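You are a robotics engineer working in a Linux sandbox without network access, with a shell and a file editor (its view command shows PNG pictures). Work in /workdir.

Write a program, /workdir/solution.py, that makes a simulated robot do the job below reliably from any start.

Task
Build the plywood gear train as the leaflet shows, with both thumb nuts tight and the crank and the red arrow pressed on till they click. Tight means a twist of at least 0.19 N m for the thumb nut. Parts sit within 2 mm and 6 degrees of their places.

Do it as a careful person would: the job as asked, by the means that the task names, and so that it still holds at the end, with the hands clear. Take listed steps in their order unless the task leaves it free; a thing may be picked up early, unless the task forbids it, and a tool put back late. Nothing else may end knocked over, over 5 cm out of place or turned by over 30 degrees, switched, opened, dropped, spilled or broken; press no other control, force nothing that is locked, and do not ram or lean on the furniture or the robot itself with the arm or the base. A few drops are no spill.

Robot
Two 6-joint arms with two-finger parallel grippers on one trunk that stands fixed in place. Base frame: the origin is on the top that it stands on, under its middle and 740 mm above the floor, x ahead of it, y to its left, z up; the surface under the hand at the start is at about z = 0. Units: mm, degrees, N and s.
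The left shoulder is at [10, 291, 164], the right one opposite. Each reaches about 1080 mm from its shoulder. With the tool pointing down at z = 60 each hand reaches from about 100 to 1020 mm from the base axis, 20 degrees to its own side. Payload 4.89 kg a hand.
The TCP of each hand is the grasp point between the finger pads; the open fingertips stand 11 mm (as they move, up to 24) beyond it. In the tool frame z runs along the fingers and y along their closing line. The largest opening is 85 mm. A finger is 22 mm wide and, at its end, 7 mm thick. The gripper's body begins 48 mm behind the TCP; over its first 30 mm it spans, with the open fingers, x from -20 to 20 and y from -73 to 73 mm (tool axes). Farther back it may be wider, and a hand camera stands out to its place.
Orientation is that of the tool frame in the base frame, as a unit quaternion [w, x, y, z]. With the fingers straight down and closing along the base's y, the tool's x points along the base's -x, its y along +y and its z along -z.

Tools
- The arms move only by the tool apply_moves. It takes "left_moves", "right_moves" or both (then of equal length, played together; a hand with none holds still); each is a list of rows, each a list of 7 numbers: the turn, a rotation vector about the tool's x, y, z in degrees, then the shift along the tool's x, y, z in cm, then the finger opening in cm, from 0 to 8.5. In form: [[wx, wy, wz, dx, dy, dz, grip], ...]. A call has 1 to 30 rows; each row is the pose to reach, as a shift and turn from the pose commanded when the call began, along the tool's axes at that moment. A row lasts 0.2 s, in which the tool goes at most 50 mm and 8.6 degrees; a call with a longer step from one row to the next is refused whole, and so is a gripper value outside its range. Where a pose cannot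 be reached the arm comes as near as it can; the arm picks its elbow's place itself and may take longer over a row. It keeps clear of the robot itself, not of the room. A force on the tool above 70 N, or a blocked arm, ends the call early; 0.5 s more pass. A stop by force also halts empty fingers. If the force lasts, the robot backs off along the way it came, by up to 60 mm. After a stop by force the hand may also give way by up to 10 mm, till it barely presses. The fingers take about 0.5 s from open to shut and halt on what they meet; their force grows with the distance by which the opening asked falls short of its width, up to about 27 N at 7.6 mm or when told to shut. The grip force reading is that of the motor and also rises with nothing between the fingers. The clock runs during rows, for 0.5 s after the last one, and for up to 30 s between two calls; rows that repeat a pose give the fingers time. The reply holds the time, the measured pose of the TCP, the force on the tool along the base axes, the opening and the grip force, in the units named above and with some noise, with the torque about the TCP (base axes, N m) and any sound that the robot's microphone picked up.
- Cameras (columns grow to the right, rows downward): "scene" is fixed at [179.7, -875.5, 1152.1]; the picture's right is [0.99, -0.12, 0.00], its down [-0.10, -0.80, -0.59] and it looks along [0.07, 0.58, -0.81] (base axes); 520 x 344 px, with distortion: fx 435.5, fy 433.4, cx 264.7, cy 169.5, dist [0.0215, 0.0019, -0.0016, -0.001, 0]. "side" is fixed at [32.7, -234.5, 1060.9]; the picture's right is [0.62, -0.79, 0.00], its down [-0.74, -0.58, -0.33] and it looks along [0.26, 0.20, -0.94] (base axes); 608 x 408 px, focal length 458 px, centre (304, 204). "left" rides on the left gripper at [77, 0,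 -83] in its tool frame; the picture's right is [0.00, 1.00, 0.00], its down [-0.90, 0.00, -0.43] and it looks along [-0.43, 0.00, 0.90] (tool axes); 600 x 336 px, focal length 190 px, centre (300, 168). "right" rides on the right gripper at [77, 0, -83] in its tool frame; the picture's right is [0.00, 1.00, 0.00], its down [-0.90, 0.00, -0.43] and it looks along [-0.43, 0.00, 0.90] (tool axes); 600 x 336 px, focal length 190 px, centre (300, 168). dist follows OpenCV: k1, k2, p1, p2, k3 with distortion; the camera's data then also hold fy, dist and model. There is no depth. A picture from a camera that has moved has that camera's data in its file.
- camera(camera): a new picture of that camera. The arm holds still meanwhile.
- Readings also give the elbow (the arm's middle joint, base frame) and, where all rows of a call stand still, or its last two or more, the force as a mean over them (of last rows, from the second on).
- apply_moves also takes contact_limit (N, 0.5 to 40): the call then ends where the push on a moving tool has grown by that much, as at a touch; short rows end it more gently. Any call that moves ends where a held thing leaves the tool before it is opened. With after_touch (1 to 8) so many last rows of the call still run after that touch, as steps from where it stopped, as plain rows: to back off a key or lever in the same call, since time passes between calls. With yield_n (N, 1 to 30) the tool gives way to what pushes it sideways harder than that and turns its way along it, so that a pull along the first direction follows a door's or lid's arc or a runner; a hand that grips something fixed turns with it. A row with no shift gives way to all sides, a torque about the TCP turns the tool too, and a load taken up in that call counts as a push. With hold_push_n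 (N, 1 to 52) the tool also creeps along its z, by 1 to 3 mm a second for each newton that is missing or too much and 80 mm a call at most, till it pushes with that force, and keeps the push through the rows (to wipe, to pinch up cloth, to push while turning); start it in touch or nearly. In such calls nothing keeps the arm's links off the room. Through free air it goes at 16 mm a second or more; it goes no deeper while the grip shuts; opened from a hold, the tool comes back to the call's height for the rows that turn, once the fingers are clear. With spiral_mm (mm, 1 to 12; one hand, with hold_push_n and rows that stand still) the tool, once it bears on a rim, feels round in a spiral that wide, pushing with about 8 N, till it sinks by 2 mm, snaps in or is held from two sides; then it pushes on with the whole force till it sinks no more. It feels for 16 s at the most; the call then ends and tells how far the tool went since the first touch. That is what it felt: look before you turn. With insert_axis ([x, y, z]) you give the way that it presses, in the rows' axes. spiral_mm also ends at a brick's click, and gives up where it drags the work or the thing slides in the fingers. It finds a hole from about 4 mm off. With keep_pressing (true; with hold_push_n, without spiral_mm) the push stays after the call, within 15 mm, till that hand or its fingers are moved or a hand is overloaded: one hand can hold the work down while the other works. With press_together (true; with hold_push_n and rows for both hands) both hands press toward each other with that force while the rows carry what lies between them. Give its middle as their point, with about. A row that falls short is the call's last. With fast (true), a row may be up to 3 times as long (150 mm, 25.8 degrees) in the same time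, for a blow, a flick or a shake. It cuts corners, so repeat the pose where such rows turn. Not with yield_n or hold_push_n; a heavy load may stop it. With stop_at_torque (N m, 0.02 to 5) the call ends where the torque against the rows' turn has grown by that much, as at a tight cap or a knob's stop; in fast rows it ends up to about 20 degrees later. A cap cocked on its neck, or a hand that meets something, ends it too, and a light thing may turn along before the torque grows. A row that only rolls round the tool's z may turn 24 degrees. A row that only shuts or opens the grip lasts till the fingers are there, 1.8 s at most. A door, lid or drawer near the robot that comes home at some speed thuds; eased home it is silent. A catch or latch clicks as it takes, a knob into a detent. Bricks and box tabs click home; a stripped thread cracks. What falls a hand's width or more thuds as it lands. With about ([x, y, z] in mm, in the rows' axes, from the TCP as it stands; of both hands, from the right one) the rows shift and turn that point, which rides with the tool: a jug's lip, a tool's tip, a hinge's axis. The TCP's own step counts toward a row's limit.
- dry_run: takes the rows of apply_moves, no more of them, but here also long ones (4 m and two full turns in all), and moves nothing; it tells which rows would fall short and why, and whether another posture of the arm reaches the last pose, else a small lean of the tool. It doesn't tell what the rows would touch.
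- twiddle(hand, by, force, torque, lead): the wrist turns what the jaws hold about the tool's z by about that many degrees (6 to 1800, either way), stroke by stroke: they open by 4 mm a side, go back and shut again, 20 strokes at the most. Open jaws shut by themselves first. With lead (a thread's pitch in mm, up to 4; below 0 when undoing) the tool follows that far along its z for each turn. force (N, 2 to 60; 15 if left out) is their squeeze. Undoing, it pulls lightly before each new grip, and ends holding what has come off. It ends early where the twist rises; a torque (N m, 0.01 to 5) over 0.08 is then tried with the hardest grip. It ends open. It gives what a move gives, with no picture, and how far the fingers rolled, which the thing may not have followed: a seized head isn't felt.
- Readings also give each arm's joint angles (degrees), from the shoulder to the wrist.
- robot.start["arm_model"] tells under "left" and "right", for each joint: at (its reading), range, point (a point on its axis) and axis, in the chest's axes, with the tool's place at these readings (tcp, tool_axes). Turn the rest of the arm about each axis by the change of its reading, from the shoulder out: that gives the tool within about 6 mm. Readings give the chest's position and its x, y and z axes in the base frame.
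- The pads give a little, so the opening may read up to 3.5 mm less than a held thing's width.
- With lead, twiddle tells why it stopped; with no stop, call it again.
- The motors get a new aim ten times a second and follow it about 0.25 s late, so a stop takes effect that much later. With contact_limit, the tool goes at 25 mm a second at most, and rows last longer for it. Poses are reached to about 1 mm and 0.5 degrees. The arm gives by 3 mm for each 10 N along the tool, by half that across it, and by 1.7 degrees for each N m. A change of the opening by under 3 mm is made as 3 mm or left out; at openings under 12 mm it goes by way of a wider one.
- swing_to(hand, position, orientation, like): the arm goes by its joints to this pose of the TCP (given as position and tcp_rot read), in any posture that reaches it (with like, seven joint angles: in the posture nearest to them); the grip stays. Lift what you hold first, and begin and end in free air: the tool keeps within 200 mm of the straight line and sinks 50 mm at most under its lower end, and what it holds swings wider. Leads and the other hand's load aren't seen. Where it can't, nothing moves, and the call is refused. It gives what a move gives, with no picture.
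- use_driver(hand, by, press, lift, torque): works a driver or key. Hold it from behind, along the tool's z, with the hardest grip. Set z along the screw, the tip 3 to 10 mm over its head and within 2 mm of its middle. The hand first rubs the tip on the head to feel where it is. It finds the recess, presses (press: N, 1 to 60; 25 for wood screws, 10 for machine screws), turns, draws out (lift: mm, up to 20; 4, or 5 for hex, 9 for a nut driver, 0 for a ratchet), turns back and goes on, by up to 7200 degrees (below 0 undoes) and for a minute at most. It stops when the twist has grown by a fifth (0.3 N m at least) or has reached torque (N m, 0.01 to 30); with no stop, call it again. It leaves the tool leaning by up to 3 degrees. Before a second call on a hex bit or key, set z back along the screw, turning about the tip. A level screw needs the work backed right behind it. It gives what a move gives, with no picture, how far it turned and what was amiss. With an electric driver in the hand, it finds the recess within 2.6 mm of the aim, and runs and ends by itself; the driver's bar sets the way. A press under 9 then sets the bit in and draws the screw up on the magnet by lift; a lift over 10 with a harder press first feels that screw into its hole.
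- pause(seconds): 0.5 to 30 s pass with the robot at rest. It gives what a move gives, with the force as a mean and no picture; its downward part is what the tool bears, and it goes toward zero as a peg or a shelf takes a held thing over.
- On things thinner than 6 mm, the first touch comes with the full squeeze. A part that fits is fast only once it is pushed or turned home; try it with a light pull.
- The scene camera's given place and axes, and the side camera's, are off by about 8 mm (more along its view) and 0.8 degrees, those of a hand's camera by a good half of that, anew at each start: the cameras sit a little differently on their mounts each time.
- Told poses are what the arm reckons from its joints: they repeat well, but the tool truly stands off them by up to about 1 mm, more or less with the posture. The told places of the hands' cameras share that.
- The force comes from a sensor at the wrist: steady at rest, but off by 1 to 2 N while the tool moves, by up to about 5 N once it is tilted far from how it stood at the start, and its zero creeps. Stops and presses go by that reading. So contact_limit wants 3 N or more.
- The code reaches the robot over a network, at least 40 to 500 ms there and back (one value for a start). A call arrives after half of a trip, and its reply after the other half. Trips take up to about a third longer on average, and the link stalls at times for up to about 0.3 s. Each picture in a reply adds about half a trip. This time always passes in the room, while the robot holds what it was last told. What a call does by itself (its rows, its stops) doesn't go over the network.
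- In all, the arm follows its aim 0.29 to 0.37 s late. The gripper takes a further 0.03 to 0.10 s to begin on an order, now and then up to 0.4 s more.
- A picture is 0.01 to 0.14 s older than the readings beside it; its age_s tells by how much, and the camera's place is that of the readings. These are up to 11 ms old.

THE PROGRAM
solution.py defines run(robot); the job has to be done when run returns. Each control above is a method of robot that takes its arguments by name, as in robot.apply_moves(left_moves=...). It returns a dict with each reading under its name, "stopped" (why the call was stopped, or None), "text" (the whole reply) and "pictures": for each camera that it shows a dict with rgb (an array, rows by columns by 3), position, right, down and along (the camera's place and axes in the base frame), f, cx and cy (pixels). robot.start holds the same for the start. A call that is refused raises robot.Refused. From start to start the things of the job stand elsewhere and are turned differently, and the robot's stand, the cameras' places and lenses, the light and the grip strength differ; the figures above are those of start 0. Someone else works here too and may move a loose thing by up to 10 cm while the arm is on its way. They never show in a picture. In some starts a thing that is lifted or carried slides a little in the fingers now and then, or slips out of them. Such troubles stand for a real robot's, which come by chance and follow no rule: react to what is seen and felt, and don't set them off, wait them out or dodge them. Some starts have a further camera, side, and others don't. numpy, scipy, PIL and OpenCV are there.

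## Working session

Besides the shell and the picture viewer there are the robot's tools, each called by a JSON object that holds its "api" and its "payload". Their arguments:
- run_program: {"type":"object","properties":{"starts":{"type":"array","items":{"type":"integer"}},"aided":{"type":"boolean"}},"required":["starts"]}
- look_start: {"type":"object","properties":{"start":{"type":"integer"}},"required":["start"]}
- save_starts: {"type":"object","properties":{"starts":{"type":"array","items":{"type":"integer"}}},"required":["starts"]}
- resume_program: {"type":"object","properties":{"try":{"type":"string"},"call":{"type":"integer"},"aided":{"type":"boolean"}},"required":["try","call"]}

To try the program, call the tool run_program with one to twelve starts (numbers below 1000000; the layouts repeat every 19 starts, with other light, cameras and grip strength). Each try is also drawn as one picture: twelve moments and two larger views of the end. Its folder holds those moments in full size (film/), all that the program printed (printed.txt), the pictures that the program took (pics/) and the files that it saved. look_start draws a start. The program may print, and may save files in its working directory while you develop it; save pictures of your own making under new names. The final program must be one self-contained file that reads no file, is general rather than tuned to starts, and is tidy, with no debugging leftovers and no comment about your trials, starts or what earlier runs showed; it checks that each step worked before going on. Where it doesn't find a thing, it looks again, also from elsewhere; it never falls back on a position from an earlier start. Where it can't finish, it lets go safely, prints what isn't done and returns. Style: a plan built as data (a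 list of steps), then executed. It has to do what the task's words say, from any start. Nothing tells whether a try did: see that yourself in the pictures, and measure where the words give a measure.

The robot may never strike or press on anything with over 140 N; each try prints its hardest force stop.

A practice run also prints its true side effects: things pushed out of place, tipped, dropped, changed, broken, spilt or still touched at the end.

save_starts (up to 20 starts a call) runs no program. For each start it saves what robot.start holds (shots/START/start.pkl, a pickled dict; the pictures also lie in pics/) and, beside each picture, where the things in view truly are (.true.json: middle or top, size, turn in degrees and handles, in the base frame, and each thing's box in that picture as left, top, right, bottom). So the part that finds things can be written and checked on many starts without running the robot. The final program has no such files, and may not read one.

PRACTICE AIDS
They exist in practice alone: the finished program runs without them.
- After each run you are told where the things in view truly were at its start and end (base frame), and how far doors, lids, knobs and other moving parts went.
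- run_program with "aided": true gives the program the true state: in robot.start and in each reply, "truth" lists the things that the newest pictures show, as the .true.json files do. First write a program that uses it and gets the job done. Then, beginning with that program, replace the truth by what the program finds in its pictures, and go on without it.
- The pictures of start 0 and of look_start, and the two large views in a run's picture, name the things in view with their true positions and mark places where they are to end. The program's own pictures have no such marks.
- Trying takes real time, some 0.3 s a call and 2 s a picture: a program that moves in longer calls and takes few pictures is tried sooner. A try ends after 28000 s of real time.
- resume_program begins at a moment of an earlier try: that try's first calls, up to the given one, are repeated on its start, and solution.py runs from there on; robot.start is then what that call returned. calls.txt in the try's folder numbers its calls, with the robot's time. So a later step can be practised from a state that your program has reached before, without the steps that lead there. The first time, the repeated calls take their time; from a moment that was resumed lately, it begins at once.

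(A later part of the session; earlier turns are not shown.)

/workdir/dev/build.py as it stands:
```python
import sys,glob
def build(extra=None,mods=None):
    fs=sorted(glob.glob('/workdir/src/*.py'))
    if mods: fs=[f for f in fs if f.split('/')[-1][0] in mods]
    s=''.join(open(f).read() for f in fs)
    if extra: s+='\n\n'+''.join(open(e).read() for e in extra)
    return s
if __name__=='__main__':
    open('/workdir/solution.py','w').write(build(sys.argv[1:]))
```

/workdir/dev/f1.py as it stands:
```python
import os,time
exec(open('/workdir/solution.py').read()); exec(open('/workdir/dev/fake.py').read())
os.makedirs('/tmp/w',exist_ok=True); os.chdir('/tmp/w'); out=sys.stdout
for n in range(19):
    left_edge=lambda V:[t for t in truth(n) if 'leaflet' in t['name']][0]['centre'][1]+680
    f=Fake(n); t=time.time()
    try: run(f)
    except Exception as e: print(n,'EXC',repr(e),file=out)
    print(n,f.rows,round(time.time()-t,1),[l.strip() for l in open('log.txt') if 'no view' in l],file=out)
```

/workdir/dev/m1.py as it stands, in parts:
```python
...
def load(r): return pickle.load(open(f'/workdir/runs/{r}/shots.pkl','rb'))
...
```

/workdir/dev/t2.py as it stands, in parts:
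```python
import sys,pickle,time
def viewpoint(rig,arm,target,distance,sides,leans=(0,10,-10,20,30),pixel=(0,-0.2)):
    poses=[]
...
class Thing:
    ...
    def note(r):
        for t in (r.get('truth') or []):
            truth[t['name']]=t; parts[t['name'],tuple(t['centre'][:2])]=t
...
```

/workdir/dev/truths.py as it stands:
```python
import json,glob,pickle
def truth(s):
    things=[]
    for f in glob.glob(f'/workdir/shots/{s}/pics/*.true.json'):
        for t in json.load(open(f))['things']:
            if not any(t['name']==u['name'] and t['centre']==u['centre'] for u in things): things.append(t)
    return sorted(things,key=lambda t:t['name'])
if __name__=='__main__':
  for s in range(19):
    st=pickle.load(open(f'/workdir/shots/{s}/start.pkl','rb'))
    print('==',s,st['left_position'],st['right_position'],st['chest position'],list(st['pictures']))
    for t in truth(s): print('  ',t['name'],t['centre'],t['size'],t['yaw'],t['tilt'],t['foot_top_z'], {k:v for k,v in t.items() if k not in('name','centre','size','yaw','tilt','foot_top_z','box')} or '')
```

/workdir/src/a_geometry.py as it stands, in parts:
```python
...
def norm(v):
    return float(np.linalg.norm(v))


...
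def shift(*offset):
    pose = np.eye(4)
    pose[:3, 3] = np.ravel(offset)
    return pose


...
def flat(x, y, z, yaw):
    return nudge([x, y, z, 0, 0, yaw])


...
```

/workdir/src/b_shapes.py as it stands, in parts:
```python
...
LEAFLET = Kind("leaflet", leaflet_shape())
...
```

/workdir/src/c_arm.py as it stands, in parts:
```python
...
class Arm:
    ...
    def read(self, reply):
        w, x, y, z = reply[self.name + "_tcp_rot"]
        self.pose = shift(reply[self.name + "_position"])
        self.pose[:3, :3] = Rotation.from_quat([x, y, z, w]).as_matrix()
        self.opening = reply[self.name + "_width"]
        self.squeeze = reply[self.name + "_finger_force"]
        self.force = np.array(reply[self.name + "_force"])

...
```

{"api": "run_program", "payload": {"starts": [19,20,21,22,23,24,25,26,27,28], "aided": true}}

```text
start 19: the program crashed; ended at 9 s after 8 calls; force stops 0; side effects: none; picture: runs/007_start19/film.png
truly, at the start (base frame, mm): gear train base middle [287.0, -39.0, 37.0], turned 170.0 degrees; drive pinion middle [475.0, 195.0, 34.0], turned 13.0 degrees; double gear middle [359.0, 255.0, 24.0], turned -25.0 degrees; double gear middle [391.0, 140.0, 24.0], turned 80.0 degrees; output gear middle [177.0, 340.0, 25.0], turned -135.0 degrees; short spacer middle [320.0, 415.0, 5.0], turned 49.0 degrees; tall spacer middle [295.0, 263.0, 25.0], turned -92.0 degrees; pillar sleeve middle [192.0, -252.0, 18.0], turned -161.0 degrees; pillar sleeve middle [319.0, -353.0, 34.0], turned 39.0 degrees; bridge plate middle [409.0, -360.0, 28.0], turned -83.0 degrees; thumb nut middle [204.0, -346.0, 6.0], turned -174.0 degrees; thumb nut middle [240.0, -482.0, 6.0], turned 131.0 degrees; crank middle [325.0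, -403.0, 27.0], turned 46.0 degrees; arrow middle [248.0, -205.0, 6.0], turned 107.0 degrees; gear train leaflet middle [576.0, -71.0, 133.0], turned -88.0 degrees; bridge parts board middle [347.0, -367.0, 13.0], turned -83.0 degrees
truly, at the end (base frame, mm): gear train base middle [287.0, -39.0, 37.0], turned 170.0 degrees; drive pinion middle [475.0, 195.0, 34.0], turned 13.0 degrees; double gear middle [359.0, 255.0, 24.0], turned -25.0 degrees; double gear middle [391.0, 140.0, 24.0], turned 80.0 degrees; output gear middle [177.0, 340.0, 25.0], turned -135.0 degrees; short spacer middle [320.0, 415.0, 5.0], turned 49.0 degrees; tall spacer middle [295.0, 263.0, 25.0], turned -92.0 degrees; pillar sleeve middle [192.0, -252.0, 18.0], turned -161.0 degrees; pillar sleeve middle [319.0, -353.0, 34.0], turned 39.0 degrees; bridge plate middle [409.0, -360.0, 28.0], turned -83.0 degrees; thumb nut middle [204.0, -346.0, 6.0], turned -174.0 degrees; thumb nut middle [240.0, -482.0, 6.0], turned 131.0 degrees; crank middle [325.0, -403.0, 27.0], turned 46.0 degrees; arrow middle [248.0, -205.0, 6.0], turned 107.0 degrees; gear parts board middle [340.0, 239.0, 8.0], turned -92.0 degrees; bridge parts board middle [347.0, -367.0, 13.0], turned -83.0 degrees
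Traceback (most recent call last):
  File "solution.py", line 943, in run
    t=truth['gear train leaflet']; rig.things.append(Thing(LEAFLET,flat(*t['centre'][:2],0,t['yaw'])@shift(0,-96.5,0)))
      ~~~~~^^^^^^^^^^^^^^^^^^^^^^
KeyError: 'gear train leaflet'

start 20: the program crashed; ended at 10 s after 8 calls; force stops 0; side effects: none; picture: runs/007_start20/film.png
truly, at the start (base frame, mm): gear train base middle [308.0, 37.0, 37.0], turned -87.0 degrees; drive pinion middle [472.0, 361.0, 34.0], turned 169.0 degrees; double gear middle [362.0, 341.0, 24.0], turned -78.0 degrees; double gear middle [208.0, 252.0, 17.0], turned 71.0 degrees; output gear middle [422.0, 196.0, 34.0], turned 43.0 degrees; short spacer middle [229.0, 519.0, 5.0], turned -45.0 degrees; tall spacer middle [273.0, 355.0, 25.0], turned -91.0 degrees; pillar sleeve middle [205.0, 125.0, 18.0], turned -34.0 degrees; pillar sleeve middle [313.0, -234.0, 34.0], turned -85.0 degrees; bridge plate middle [382.0, -255.0, 28.0], turned -90.0 degrees; thumb nut middle [221.0, -47.0, 6.0], turned -7.0 degrees; thumb nut middle [441.0, -108.0, 6.0], turned 115.0 degrees; crank middle [290.0, -291.0, 27.0], turned -60.0 degrees; arrow middle [274.0, -430.0, 6.0], turned 12.0 degrees; gear train leaflet middle [604.0, 49.0, 133.0], turned -90.0 degrees; gear parts board middle [318.0, 332.0, 8.0], turned -91.0 degrees
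truly, at the end (base frame, mm): gear train base middle [308.0, 37.0, 37.0], turned -87.0 degrees; drive pinion middle [472.0, 361.0, 34.0], turned 169.0 degrees; double gear middle [362.0, 341.0, 24.0], turned -78.0 degrees; double gear middle [208.0, 252.0, 17.0], turned 71.0 degrees; output gear middle [422.0, 196.0, 34.0], turned 43.0 degrees; short spacer middle [229.0, 519.0, 5.0], turned -45.0 degrees; tall spacer middle [273.0, 355.0, 25.0], turned -91.0 degrees; pillar sleeve middle [205.0, 125.0, 18.0], turned -34.0 degrees; pillar sleeve middle [313.0, -234.0, 34.0], turned -85.0 degrees; bridge plate middle [382.0, -255.0, 28.0], turned -90.0 degrees; thumb nut middle [221.0, -47.0, 6.0], turned -7.0 degrees; thumb nut middle [441.0, -108.0, 6.0], turned 115.0 degrees; crank middle [290.0, -291.0, 27.0], turned -60.0 degrees; arrow middle [274.0, -430.0, 6.0], turned 12.0 degrees; bridge parts board middle [320.0, -255.0, 13.0], turned -90.0 degrees; gear parts board middle [318.0, 332.0, 8.0], turned -91.0 degrees
Traceback (most recent call last):
  File "solution.py", line 943, in run
    t=truth['gear train leaflet']; rig.things.append(Thing(LEAFLET,flat(*t['centre'][:2],0,t['yaw'])@shift(0,-96.5,0)))
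      ~~~~~^^^^^^^^^^^^^^^^^^^^^^
KeyError: 'gear train leaflet'

start 21: the program crashed; ended at 12 s after 8 calls; force stops 0; side effects: none; picture: runs/007_start21/film.png
truly, at the start (base frame, mm): gear train base middle [231.0, 34.0, 37.0], turned 176.0 degrees; drive pinion middle [145.0, 263.0, 34.0], turned 88.0 degrees; double gear middle [315.0, 345.0, 24.0], turned -78.0 degrees; double gear middle [400.0, 311.0, 8.0], turned 18.0 degrees; output gear middle [327.0, 530.0, 25.0], turned -24.0 degrees; short spacer middle [164.0, 494.0, 5.0], turned 60.0 degrees; tall spacer middle [252.0, 367.0, 25.0], turned -138.0 degrees; pillar sleeve middle [137.0, -79.0, 18.0], turned -24.0 degrees; pillar sleeve middle [295.0, -237.0, 34.0], turned -167.0 degrees; bridge plate middle [346.0, -247.0, 28.0], turned -87.0 degrees; thumb nut middle [357.0, -76.0, 6.0], turned 39.0 degrees; thumb nut middle [232.0, -101.0, 6.0], turned -169.0 degrees; crank middle [240.0, -210.0, 27.0], turned -133.0 degrees; arrow middle [224.0, -408.0, 6.0], turned -89.0 degrees; gear train leaflet middle [563.0, 1.0, 133.0], turned -91.0 degrees; gear parts board middle [271.0, 336.0, 8.0], turned -91.0 degrees
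truly, at the end (base frame, mm): gear train base middle [231.0, 34.0, 37.0], turned 176.0 degrees; drive pinion middle [145.0, 263.0, 34.0], turned 88.0 degrees; double gear middle [315.0, 345.0, 24.0], turned -78.0 degrees; double gear middle [400.0, 311.0, 8.0], turned 18.0 degrees; output gear middle [327.0, 530.0, 25.0], turned -24.0 degrees; short spacer middle [164.0, 494.0, 5.0], turned 60.0 degrees; tall spacer middle [252.0, 367.0, 25.0], turned -138.0 degrees; pillar sleeve middle [137.0, -79.0, 18.0], turned -24.0 degrees; pillar sleeve middle [295.0, -237.0, 34.0], turned -167.0 degrees; bridge plate middle [346.0, -247.0, 28.0], turned -87.0 degrees; thumb nut middle [357.0, -76.0, 6.0], turned 39.0 degrees; thumb nut middle [232.0, -101.0, 6.0], turned -169.0 degrees; crank middle [240.0, -210.0, 27.0], turned -133.0 degrees; arrow middle [224.0, -408.0, 6.0], turned -89.0 degrees; bridge parts board middle [284.0, -250.0, 13.0], turned -87.0 degrees; gear parts board middle [271.0, 336.0, 8.0], turned -91.0 degrees
Traceback (most recent call last):
  File "solution.py", line 943, in run
    t=truth['gear train leaflet']; rig.things.append(Thing(LEAFLET,flat(*t['centre'][:2],0,t['yaw'])@shift(0,-96.5,0)))
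      ~~~~~^^^^^^^^^^^^^^^^^^^^^^
KeyError: 'gear train leaflet'

start 22: the program crashed; ended at 9 s after 8 calls; force stops 0; side effects: none; picture: runs/007_start22/film.png
truly, at the start (base frame, mm): gear train base middle [312.0, 42.0, 37.0], turned -91.0 degrees; drive pinion middle [297.0, 432.0, 50.0], turned -77.0 degrees; double gear middle [365.0, 359.0, 24.0], turned -76.0 degrees; double gear middle [167.0, 161.0, 8.0], turned -113.0 degrees; output gear middle [216.0, 302.0, 36.0], turned 1.0 degrees; short spacer middle [303.0, 506.0, 5.0], turned 34.0 degrees; tall spacer middle [275.0, 369.0, 25.0], turned -89.0 degrees; pillar sleeve middle [441.0, -333.0, 18.0], turned 20.0 degrees; pillar sleeve middle [336.0, -243.0, 34.0], turned -123.0 degrees; bridge plate middle [382.0, -255.0, 28.0], turned -90.0 degrees; thumb nut middle [197.0, -157.0, 6.0], turned -62.0 degrees; thumb nut middle [187.0, -312.0, 6.0], turned 51.0 degrees; crank middle [284.0, -241.0, 27.0], turned 147.0 degrees; arrow middle [207.0, -64.0, 6.0], turned -120.0 degrees; gear train leaflet middle [594.0, 25.0, 133.0], turned -89.0 degrees; gear parts board middle [321.0, 348.0, 8.0], turned -89.0 degrees
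truly, at the end (base frame, mm): gear train base middle [312.0, 42.0, 37.0], turned -91.0 degrees; drive pinion middle [297.0, 432.0, 50.0], turned -77.0 degrees; double gear middle [365.0, 359.0, 24.0], turned -76.0 degrees; double gear middle [167.0, 161.0, 8.0], turned -113.0 degrees; output gear middle [216.0, 302.0, 36.0], turned 1.0 degrees; short spacer middle [303.0, 506.0, 5.0], turned 34.0 degrees; tall spacer middle [275.0, 369.0, 25.0], turned -89.0 degrees; pillar sleeve middle [441.0, -333.0, 18.0], turned 20.0 degrees; pillar sleeve middle [336.0, -243.0, 34.0], turned -123.0 degrees; bridge plate middle [382.0, -255.0, 28.0], turned -90.0 degrees; thumb nut middle [197.0, -157.0, 6.0], turned -62.0 degrees; thumb nut middle [187.0, -312.0, 6.0], turned 51.0 degrees; crank middle [284.0, -241.0, 27.0], turned 147.0 degrees; arrow middle [207.0, -64.0, 6.0], turned -120.0 degrees; bridge parts board middle [320.0, -255.0, 13.0], turned -90.0 degrees; gear parts board middle [321.0, 348.0, 8.0], turned -89.0 degrees
Traceback (most recent call last):
  File "solution.py", line 943, in run
    t=truth['gear train leaflet']; rig.things.append(Thing(LEAFLET,flat(*t['centre'][:2],0,t['yaw'])@shift(0,-96.5,0)))
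      ~~~~~^^^^^^^^^^^^^^^^^^^^^^
KeyError: 'gear train leaflet'

start 23: the program ran to its end; ended at 151 s after 112 calls; force stops 0; side effects: none; picture: runs/007_start23/film.png
truly, at the start (base frame, mm): gear train base middle [327.0, 146.0, 37.0], turned -92.0 degrees; drive pinion middle [445.0, 550.0, 34.0], turned -106.0 degrees; double gear middle [355.0, 445.0, 24.0], turned -74.0 degrees; double gear middle [221.0, 175.0, 8.0], turned -43.0 degrees; output gear middle [224.0, 547.0, 41.0], turned 128.0 degrees; short spacer middle [311.0, 519.0, 21.0], turned 174.0 degrees; tall spacer middle [290.0, 469.0, 25.0], turned -49.0 degrees; pillar sleeve middle [426.0, -81.0, 18.0], turned -149.0 degrees; pillar sleeve middle [290.0, -97.0, 34.0], turned 27.0 degrees; bridge plate middle [368.0, -152.0, 28.0], turned -91.0 degrees; thumb nut middle [322.0, -327.0, 6.0], turned -65.0 degrees; thumb nut middle [200.0, -172.0, 6.0], turned 50.0 degrees; crank middle [291.0, -163.0, 27.0], turned -103.0 degrees; arrow middle [206.0, -59.0, 6.0], turned 163.0 degrees; gear train leaflet middle [589.0, 197.0, 133.0], turned -94.0 degrees; bridge parts board middle [306.0, -151.0, 13.0], turned -91.0 degrees
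truly, at the end (base frame, mm): gear train base middle [327.0, 146.0, 37.0], turned -92.0 degrees; drive pinion middle [445.0, 550.0, 34.0], turned -106.0 degrees; double gear middle [355.0, 445.0, 24.0], turned -74.0 degrees; double gear middle [221.0, 175.0, 8.0], turned -43.0 degrees; output gear middle [224.0, 547.0, 41.0], turned 128.0 degrees; short spacer middle [311.0, 519.0, 21.0], turned 174.0 degrees; tall spacer middle [290.0, 469.0, 25.0], turned -49.0 degrees; pillar sleeve middle [426.0, -81.0, 18.0], turned -149.0 degrees; pillar sleeve middle [290.0, -97.0, 34.0], turned 27.0 degrees; bridge plate middle [368.0, -152.0, 28.0], turned -91.0 degrees; thumb nut middle [322.0, -327.0, 6.0], turned -65.0 degrees; thumb nut middle [200.0, -172.0, 6.0], turned 50.0 degrees; crank middle [291.0, -163.0, 27.0], turned -103.0 degrees; arrow middle [206.0, -59.0, 6.0], turned 163.0 degrees; bridge parts board middle [306.0, -151.0, 13.0], turned -91.0 degrees; gear parts board middle [312.0, 433.0, 8.0], turned -87.0 degrees

start 24: the program crashed; ended at 9 s after 8 calls; force stops 0; side effects: none; picture: runs/007_start24/film.png
truly, at the start (base frame, mm): gear train base middle [274.0, 168.0, 37.0], turned 178.0 degrees; drive pinion middle [412.0, 645.0, 11.0], turned 2.0 degrees; double gear middle [370.0, 404.0, 24.0], turned 135.0 degrees; double gear middle [197.0, 46.0, 8.0], turned -176.0 degrees; output gear middle [219.0, 280.0, 25.0], turned 0.0 degrees; short spacer middle [481.0, 464.0, 5.0], turned -89.0 degrees; tall spacer middle [282.0, 415.0, 25.0], turned 93.0 degrees; pillar sleeve middle [195.0, -55.0, 18.0], turned 145.0 degrees; pillar sleeve middle [315.0, -141.0, 34.0], turned -168.0 degrees; bridge plate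 middle [390.0, -181.0, 28.0], turned -92.0 degrees; thumb nut middle [291.0, 17.0, 6.0], turned -115.0 degrees; thumb nut middle [395.0, 32.0, 6.0], turned 175.0 degrees; crank middle [297.0, -214.0, 27.0], turned -62.0 degrees; arrow middle [250.0, -122.0, 22.0], turned 27.0 degrees; gear train leaflet middle [598.0, 115.0, 133.0], turned -90.0 degrees; gear parts board middle [326.0, 453.0, 8.0], turned -89.0 degrees
truly, at the end (base frame, mm): gear train base middle [274.0, 168.0, 37.0], turned 178.0 degrees; drive pinion middle [412.0, 645.0, 11.0], turned 2.0 degrees; double gear middle [370.0, 404.0, 24.0], turned 135.0 degrees; double gear middle [197.0, 46.0, 8.0], turned -176.0 degrees; output gear middle [219.0, 280.0, 25.0], turned 0.0 degrees; short spacer middle [481.0, 464.0, 5.0], turned -89.0 degrees; tall spacer middle [282.0, 415.0, 25.0], turned 93.0 degrees; pillar sleeve middle [195.0, -55.0, 18.0], turned 145.0 degrees; pillar sleeve middle [315.0, -141.0, 34.0], turned -168.0 degrees; bridge plate middle [390.0, -181.0, 28.0], turned -92.0 degrees; thumb nut middle [291.0, 17.0, 6.0], turned -115.0 degrees; thumb nut middle [395.0, 32.0, 6.0], turned 175.0 degrees; crank middle [297.0, -214.0, 27.0], turned -62.0 degrees; arrow middle [250.0, -122.0, 22.0], turned 27.0 degrees; bridge parts board middle [328.0, -179.0, 13.0], turned -92.0 degrees; gear parts board middle [326.0, 453.0, 8.0], turned -89.0 degrees
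Traceback (most recent call last):
  File "solution.py", line 943, in run
    t=truth['gear train leaflet']; rig.things.append(Thing(LEAFLET,flat(*t['centre'][:2],0,t['yaw'])@shift(0,-96.5,0)))
      ~~~~~^^^^^^^^^^^^^^^^^^^^^^
KeyError: 'gear train leaflet'

start 25: the program crashed; ended at 9 s after 8 calls; force stops 0; side effects: none; picture: runs/007_start25/film.png
truly, at the start (base frame, mm): gear train base middle [275.0, -51.0, 37.0], turned -81.0 degrees; drive pinion middle [361.0, 422.0, 11.0], turned 1.0 degrees; double gear middle [360.0, 249.0, 24.0], turned -79.0 degrees; double gear middle [465.0, 253.0, 8.0], turned 20.0 degrees; output gear middle [427.0, 150.0, 34.0], turned -84.0 degrees; short spacer middle [243.0, 356.0, 21.0], turned -72.0 degrees; tall spacer middle [296.0, 290.0, 25.0], turned -154.0 degrees; pillar sleeve middle [167.0, 62.0, 18.0], turned 119.0 degrees; pillar sleeve middle [297.0, -331.0, 34.0], turned -88.0 degrees; bridge plate middle [359.0, -380.0, 28.0], turned -88.0 degrees; thumb nut middle [250.0, -536.0, 6.0], turned -86.0 degrees; thumb nut middle [166.0, -253.0, 6.0], turned 64.0 degrees; crank middle [294.0, -389.0, 27.0], turned -88.0 degrees; arrow middle [163.0, -157.0, 6.0], turned -155.0 degrees; gear train leaflet middle [618.0, -100.0, 133.0], turned -90.0 degrees; gear parts board middle [316.0, 241.0, 8.0], turned -92.0 degrees
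truly, at the end (base frame, mm): gear train base middle [275.0, -51.0, 37.0], turned -81.0 degrees; drive pinion middle [361.0, 422.0, 11.0], turned 1.0 degrees; double gear middle [360.0, 249.0, 24.0], turned -79.0 degrees; double gear middle [465.0, 253.0, 8.0], turned 20.0 degrees; output gear middle [427.0, 150.0, 34.0], turned -84.0 degrees; short spacer middle [243.0, 356.0, 21.0], turned -72.0 degrees; tall spacer middle [296.0, 290.0, 25.0], turned -154.0 degrees; pillar sleeve middle [167.0, 62.0, 18.0], turned 119.0 degrees; pillar sleeve middle [297.0, -331.0, 34.0], turned -88.0 degrees; bridge plate middle [359.0, -380.0, 28.0], turned -88.0 degrees; thumb nut middle [250.0, -536.0, 6.0], turned -86.0 degrees; thumb nut middle [166.0, -253.0, 6.0], turned 64.0 degrees; crank middle [294.0, -389.0, 27.0], turned -88.0 degrees; arrow middle [163.0, -157.0, 6.0], turned -155.0 degrees; gear parts board middle [316.0, 241.0, 8.0], turned -92.0 degrees; bridge parts board middle [297.0, -383.0, 13.0], turned -88.0 degrees
Traceback (most recent call last):
  File "solution.py", line 943, in run
    t=truth['gear train leaflet']; rig.things.append(Thing(LEAFLET,flat(*t['centre'][:2],0,t['yaw'])@shift(0,-96.5,0)))
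      ~~~~~^^^^^^^^^^^^^^^^^^^^^^
KeyError: 'gear train leaflet'

start 26: the program crashed; ended at 10 s after 8 calls; force stops 0; side effects: none; picture: runs/007_start26/film.png
truly, at the start (base frame, mm): gear train base middle [292.0, 3.0, 37.0], turned -84.0 degrees; drive pinion middle [187.0, 475.0, 34.0], turned -76.0 degrees; double gear middle [305.0, 341.0, 24.0], turned 14.0 degrees; double gear middle [172.0, -63.0, 8.0], turned 125.0 degrees; output gear middle [160.0, 363.0, 35.0], turned 28.0 degrees; short spacer middle [129.0, 297.0, 5.0], turned -76.0 degrees; tall spacer middle [243.0, 339.0, 25.0], turned 49.0 degrees; pillar sleeve middle [149.0, -298.0, 18.0], turned -29.0 degrees; pillar sleeve middle [288.0, -276.0, 34.0], turned 45.0 degrees; bridge plate middle [332.0, -305.0, 28.0], turned -90.0 degrees; thumb nut middle [391.0, -186.0, 6.0], turned 52.0 degrees; thumb nut middle [239.0, -430.0, 22.0], turned -173.0 degrees; crank middle [234.0, -320.0, 27.0], turned 179.0 degrees; arrow middle [149.0, -348.0, 6.0], turned -161.0 degrees; gear train leaflet middle [561.0, -44.0, 133.0], turned -90.0 degrees; bridge parts board middle [270.0, -305.0, 13.0], turned -90.0 degrees
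truly, at the end (base frame, mm): gear train base middle [292.0, 3.0, 37.0], turned -84.0 degrees; drive pinion middle [187.0, 475.0, 34.0], turned -76.0 degrees; double gear middle [305.0, 341.0, 24.0], turned 14.0 degrees; double gear middle [172.0, -63.0, 8.0], turned 125.0 degrees; output gear middle [160.0, 363.0, 35.0], turned 28.0 degrees; short spacer middle [129.0, 297.0, 5.0], turned -76.0 degrees; tall spacer middle [243.0, 339.0, 25.0], turned 49.0 degrees; pillar sleeve middle [149.0, -298.0, 18.0], turned -29.0 degrees; pillar sleeve middle [288.0, -276.0, 34.0], turned 45.0 degrees; bridge plate middle [332.0, -305.0, 28.0], turned -90.0 degrees; thumb nut middle [391.0, -186.0, 6.0], turned 52.0 degrees; thumb nut middle [239.0, -430.0, 22.0], turned -173.0 degrees; crank middle [234.0, -320.0, 27.0], turned 179.0 degrees; arrow middle [149.0, -348.0, 6.0], turned -161.0 degrees; gear parts board middle [270.0, 290.0, 8.0], turned -90.0 degrees; bridge parts board middle [270.0, -305.0, 13.0], turned -90.0 degrees
Traceback (most recent call last):
  File "solution.py", line 943, in run
    t=truth['gear train leaflet']; rig.things.append(Thing(LEAFLET,flat(*t['centre'][:2],0,t['yaw'])@shift(0,-96.5,0)))
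      ~~~~~^^^^^^^^^^^^^^^^^^^^^^
KeyError: 'gear train leaflet'

start 27: the program crashed; ended at 10 s after 8 calls; force stops 0; side effects: none; picture: runs/007_start27/film.png
truly, at the start (base frame, mm): gear train base middle [330.0, -49.0, 37.0], turned -45.0 degrees; drive pinion middle [386.0, 360.0, 50.0], turned -77.0 degrees; double gear middle [367.0, 217.0, 24.0], turned -4.0 degrees; double gear middle [177.0, 278.0, 8.0], turned 61.0 degrees; output gear middle [180.0, 135.0, 25.0], turned -31.0 degrees; short spacer middle [210.0, 385.0, 5.0], turned -171.0 degrees; tall spacer middle [291.0, 264.0, 25.0], turned 134.0 degrees; pillar sleeve middle [171.0, -259.0, 18.0], turned 120.0 degrees; pillar sleeve middle [307.0, -331.0, 34.0], turned 137.0 degrees; bridge plate middle [404.0, -355.0, 28.0], turned -96.0 degrees; thumb nut middle [267.0, -217.0, 22.0], turned 41.0 degrees; thumb nut middle [475.0, -369.0, 6.0], turned -3.0 degrees; crank middle [308.0, -381.0, 27.0], turned -66.0 degrees; arrow middle [299.0, -501.0, 6.0], turned 55.0 degrees; gear train leaflet middle [574.0, -10.0, 133.0], turned -91.0 degrees; bridge parts board middle [342.0, -349.0, 13.0], turned -96.0 degrees
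truly, at the end (base frame, mm): gear train base middle [330.0, -49.0, 37.0], turned -45.0 degrees; drive pinion middle [386.0, 360.0, 50.0], turned -77.0 degrees; double gear middle [367.0, 217.0, 24.0], turned -4.0 degrees; double gear middle [177.0, 278.0, 8.0], turned 61.0 degrees; output gear middle [180.0, 135.0, 25.0], turned -31.0 degrees; short spacer middle [210.0, 385.0, 5.0], turned -171.0 degrees; tall spacer middle [291.0, 264.0, 25.0], turned 134.0 degrees; pillar sleeve middle [171.0, -259.0, 18.0], turned 120.0 degrees; pillar sleeve middle [307.0, -331.0, 34.0], turned 137.0 degrees; bridge plate middle [404.0, -355.0, 28.0], turned -96.0 degrees; thumb nut middle [267.0, -217.0, 22.0], turned 41.0 degrees; thumb nut middle [475.0, -369.0, 6.0], turned -3.0 degrees; crank middle [308.0, -381.0, 27.0], turned -66.0 degrees; arrow middle [299.0, -501.0, 6.0], turned 55.0 degrees; gear parts board middle [320.0, 240.0, 8.0], turned -90.0 degrees; bridge parts board middle [342.0, -349.0, 13.0], turned -96.0 degrees
Traceback (most recent call last):
  File "solution.py", line 943, in run
    t=truth['gear train leaflet']; rig.things.append(Thing(LEAFLET,flat(*t['centre'][:2],0,t['yaw'])@shift(0,-96.5,0)))
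      ~~~~~^^^^^^^^^^^^^^^^^^^^^^
KeyError: 'gear train leaflet'

start 28: the program crashed; ended at 11 s after 8 calls; force stops 0; side effects: none; picture: runs/007_start28/film.png
truly, at the start (base frame, mm): gear train base middle [314.0, 50.0, 37.0], turned 76.0 degrees; drive pinion middle [277.0, 507.0, 34.0], turned -142.0 degrees; double gear middle [364.0, 350.0, 24.0], turned -77.0 degrees; double gear middle [174.0, 185.0, 8.0], turned -52.0 degrees; output gear middle [197.0, 415.0, 33.0], turned -161.0 degrees; short spacer middle [394.0, 280.0, 21.0], turned 55.0 degrees; tall spacer middle [300.0, 371.0, 25.0], turned 155.0 degrees; pillar sleeve middle [442.0, -191.0, 18.0], turned -38.0 degrees; pillar sleeve middle [322.0, -203.0, 34.0], turned -90.0 degrees; bridge plate middle [382.0, -255.0, 28.0], turned -90.0 degrees; thumb nut middle [261.0, -424.0, 6.0], turned 79.0 degrees; thumb nut middle [198.0, -206.0, 6.0], turned 91.0 degrees; crank middle [290.0, -291.0, 27.0], turned -60.0 degrees; arrow middle [172.0, -90.0, 6.0], turned 88.0 degrees; gear train leaflet middle [608.0, 17.0, 133.0], turned -90.0 degrees; bridge parts board middle [320.0, -255.0, 13.0], turned -90.0 degrees
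truly, at the end (base frame, mm): gear train base middle [314.0, 50.0, 37.0], turned 76.0 degrees; drive pinion middle [277.0, 507.0, 34.0], turned -142.0 degrees; double gear middle [364.0, 350.0, 24.0], turned -77.0 degrees; double gear middle [174.0, 185.0, 8.0], turned -52.0 degrees; output gear middle [197.0, 415.0, 33.0], turned -161.0 degrees; short spacer middle [394.0, 280.0, 21.0], turned 55.0 degrees; tall spacer middle [300.0, 371.0, 25.0], turned 155.0 degrees; pillar sleeve middle [442.0, -191.0, 18.0], turned -38.0 degrees; pillar sleeve middle [322.0, -203.0, 34.0], turned -90.0 degrees; bridge plate middle [382.0, -255.0, 28.0], turned -90.0 degrees; thumb nut middle [261.0, -424.0, 6.0], turned 79.0 degrees; thumb nut middle [198.0, -206.0, 6.0], turned 91.0 degrees; crank middle [290.0, -291.0, 27.0], turned -60.0 degrees; arrow middle [172.0, -90.0, 6.0], turned 88.0 degrees; bridge parts board middle [320.0, -255.0, 13.0], turned -90.0 degrees; gear parts board middle [320.0, 340.0, 8.0], turned -90.0 degrees
Traceback (most recent call last):
  File "solution.py", line 943, in run
    t=truth['gear train leaflet']; rig.things.append(Thing(LEAFLET,flat(*t['centre'][:2],0,t['yaw'])@shift(0,-96.5,0)))
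      ~~~~~^^^^^^^^^^^^^^^^^^^^^^
KeyError: 'gear train leaflet'
```

```bash
cd /workdir; python - <<'E'
import sys; sys.path.insert(0,'dev')
from truths import truth
L=[]
for n in range(19):
    T={t['name']:t for t in truth(n)}
    L.append((T['gear train base']['centre'][:2],T['gear train leaflet']['centre'][:2],T['gear train leaflet']['yaw']))
s=open('dev/t2.py').read()
s=s.replace("import sys,pickle,time","import sys,pickle,time\nLAY=%r"%L)
s=s.replace("t=truth['gear train leaflet']; rig.things.append(Thing(LEAFLET,flat(*t['centre'][:2],0,t['yaw'])@shift(0,-96.5,0)))","l=min(LAY,key=lambda l:norm(np.array(l[0])-truth['gear train base']['centre'][:2])); rig.things.append(Thing(LEAFLET,flat(*l[1],0,l[2])@shift(0,-96.5,0)))")
s=s.replace("    try:\n      for arm","    note(robot.start)\n    try:\n      for arm")
open('dev/t2.py','w').write(s)
E
python dev/build.py dev/t2.py; python dev/f1.py | head -3; cat runs/007_start23/log.txt; python - <<'E'
import pickle,cv2,numpy as np
S=pickle.load(open(f'/workdir/runs/007_start23/shots.pkl','rb')); ims=[cv2.resize(s['rgb'][...,::-1],(400,224),interpolation=cv2.INTER_AREA) for s in S[2:18]]
cv2.imwrite('/workdir/v/a.png',np.vstack([np.hstack(ims[i:i+4]) for i in(0,4,8,12)]))
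E
```

```text
0 343 0.8 []
1 376 0.8 []
2 352 0.9 []
high left [329. 251. 340.] cam-tcp [-0.05 -0.42  0.58] [0.01 0.13 0.01]
high right [ 330. -250.  340.] cam-tcp [ 1.13  0.31 -1.12] [-0.04  0.09  0.08]
wall 798.0
base left [328. 126. 160.] cam-tcp [ 0.11 -0.53  0.44] [0.08 0.03 0.05]
base left [347. 145. 160.] cam-tcp [ 0.17 -0.69  0.35] [-0.04  0.19  0.06]
base left [327. 166. 160.] cam-tcp [-0.03 -0.26  0.42] [-0.09  0.07  0.08]
base left [306. 146. 160.] cam-tcp [-0.15 -0.63  0.75] [-0.04 -0.08  0.06]
low left [230. 303. 194.] cam-tcp [ 0.26 -0.62  0.45] [-0.06  0.07 -0.05]
low left [400. 309. 194.] cam-tcp [-0.08 -0.28  0.69] [-0.14  0.04  0.07]
low left [400. 479. 195.] cam-tcp [-0.23 -0.55  0.67] [-0.11  0.    0.01]
low left [400. 649. 194.] cam-tcp [ 0.08 -0.56  0.53] [-0.08 -0.01  0.07]
low left [210. 649. 194.] cam-tcp [-0.05 -0.38  0.37] [-0.13 -0.    0.08]
low left [245. 459. 193.] cam-tcp [-0.05 -0.45  0.31] [-0.05  0.1   0.04]
double gear left [236. 152. 119.] cam-tcp [-0.16 -0.49  0.45] [ 0.16 -0.02  0.07]
double gear left [383. 447. 134.] cam-tcp [ 0.02 -0.68  0.18] [0.03 0.13 0.1 ]
tall spacer left [318. 474. 136.] cam-tcp [-0.16 -0.58  0.45] [0.04 0.11 0.05]
short spacer left [337. 530. 132.] cam-tcp [-0.   -0.7   0.17] [-0.01  0.17  0.09]
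output gear left [246. 564. 151.] cam-tcp [ 0.07 -0.67  0.63] [-0.03  0.09 -0.01]
drive pinion left [471. 561. 146.] cam-tcp [ 0.18 -0.54  0.32] [0.01 0.11 0.07]
base right [328. 125. 160.] cam-tcp [ 0.8   0.91 -0.73] [ 0.17 -0.03  0.11]
base right [348. 147. 160.] cam-tcp [ 1.25  0.68 -1.12] [-0.03  0.17  0.02]
base right [326. 166. 160.] cam-tcp [ 1.41  0.89 -1.11] [-0.12  0.02 -0.  ]
base right [307. 146. 160.] cam-tcp [ 0.96  1.   -0.56] [ 0.02 -0.07  0.13]
low right [210. -92. 195.] cam-tcp [ 1.24  0.8  -0.97] [ 0.02 -0.03  0.08]
low right [399. -94. 194.] cam-tcp [ 1.13  0.98 -1.44] [0.03 0.04 0.14]
low right [ 401. -263.  194.] cam-tcp [ 1.15  0.74 -1.16] [0.13 0.06 0.06]
low right [ 400. -433.  194.] cam-tcp [ 0.94  0.78 -0.95] [ 0.1  -0.04  0.03]
low right [ 245. -413.  194.] cam-tcp [ 1.36  0.77 -1.33] [0.11 0.1  0.12]
low right [ 231. -257.  194.] cam-tcp [ 0.86  0.68 -1.37] [0.09 0.08 0.12]
thumb nut right [ 348. -319.  118.] cam-tcp [ 1.05  0.94 -1.11] [0.01 0.02 0.11]
thumb nut right [ 214. -148.  116.] cam-tcp [ 1.27  0.9  -1.19] [-0.11  0.1   0.03]
crank right [ 310. -142.  138.] cam-tcp [ 1.24  0.83 -1.19] [-0.09  0.12  0.05]
bridge plate right [ 389. -134.  139.] cam-tcp [ 1.35  0.7  -1.11] [-0.01  0.19  0.07]
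pillar sleeve right [306. -74. 145.] cam-tcp [ 1.46  0.98 -1.38] [-0.06  0.09  0.05]
pillar sleeve right [447. -62. 129.] cam-tcp [ 1.14  0.99 -1.23] [-0.02  0.13  0.05]
arrow right [216. -34. 117.] cam-tcp [ 1.22  0.86 -1.07] [-0.03  0.15  0.05]
```

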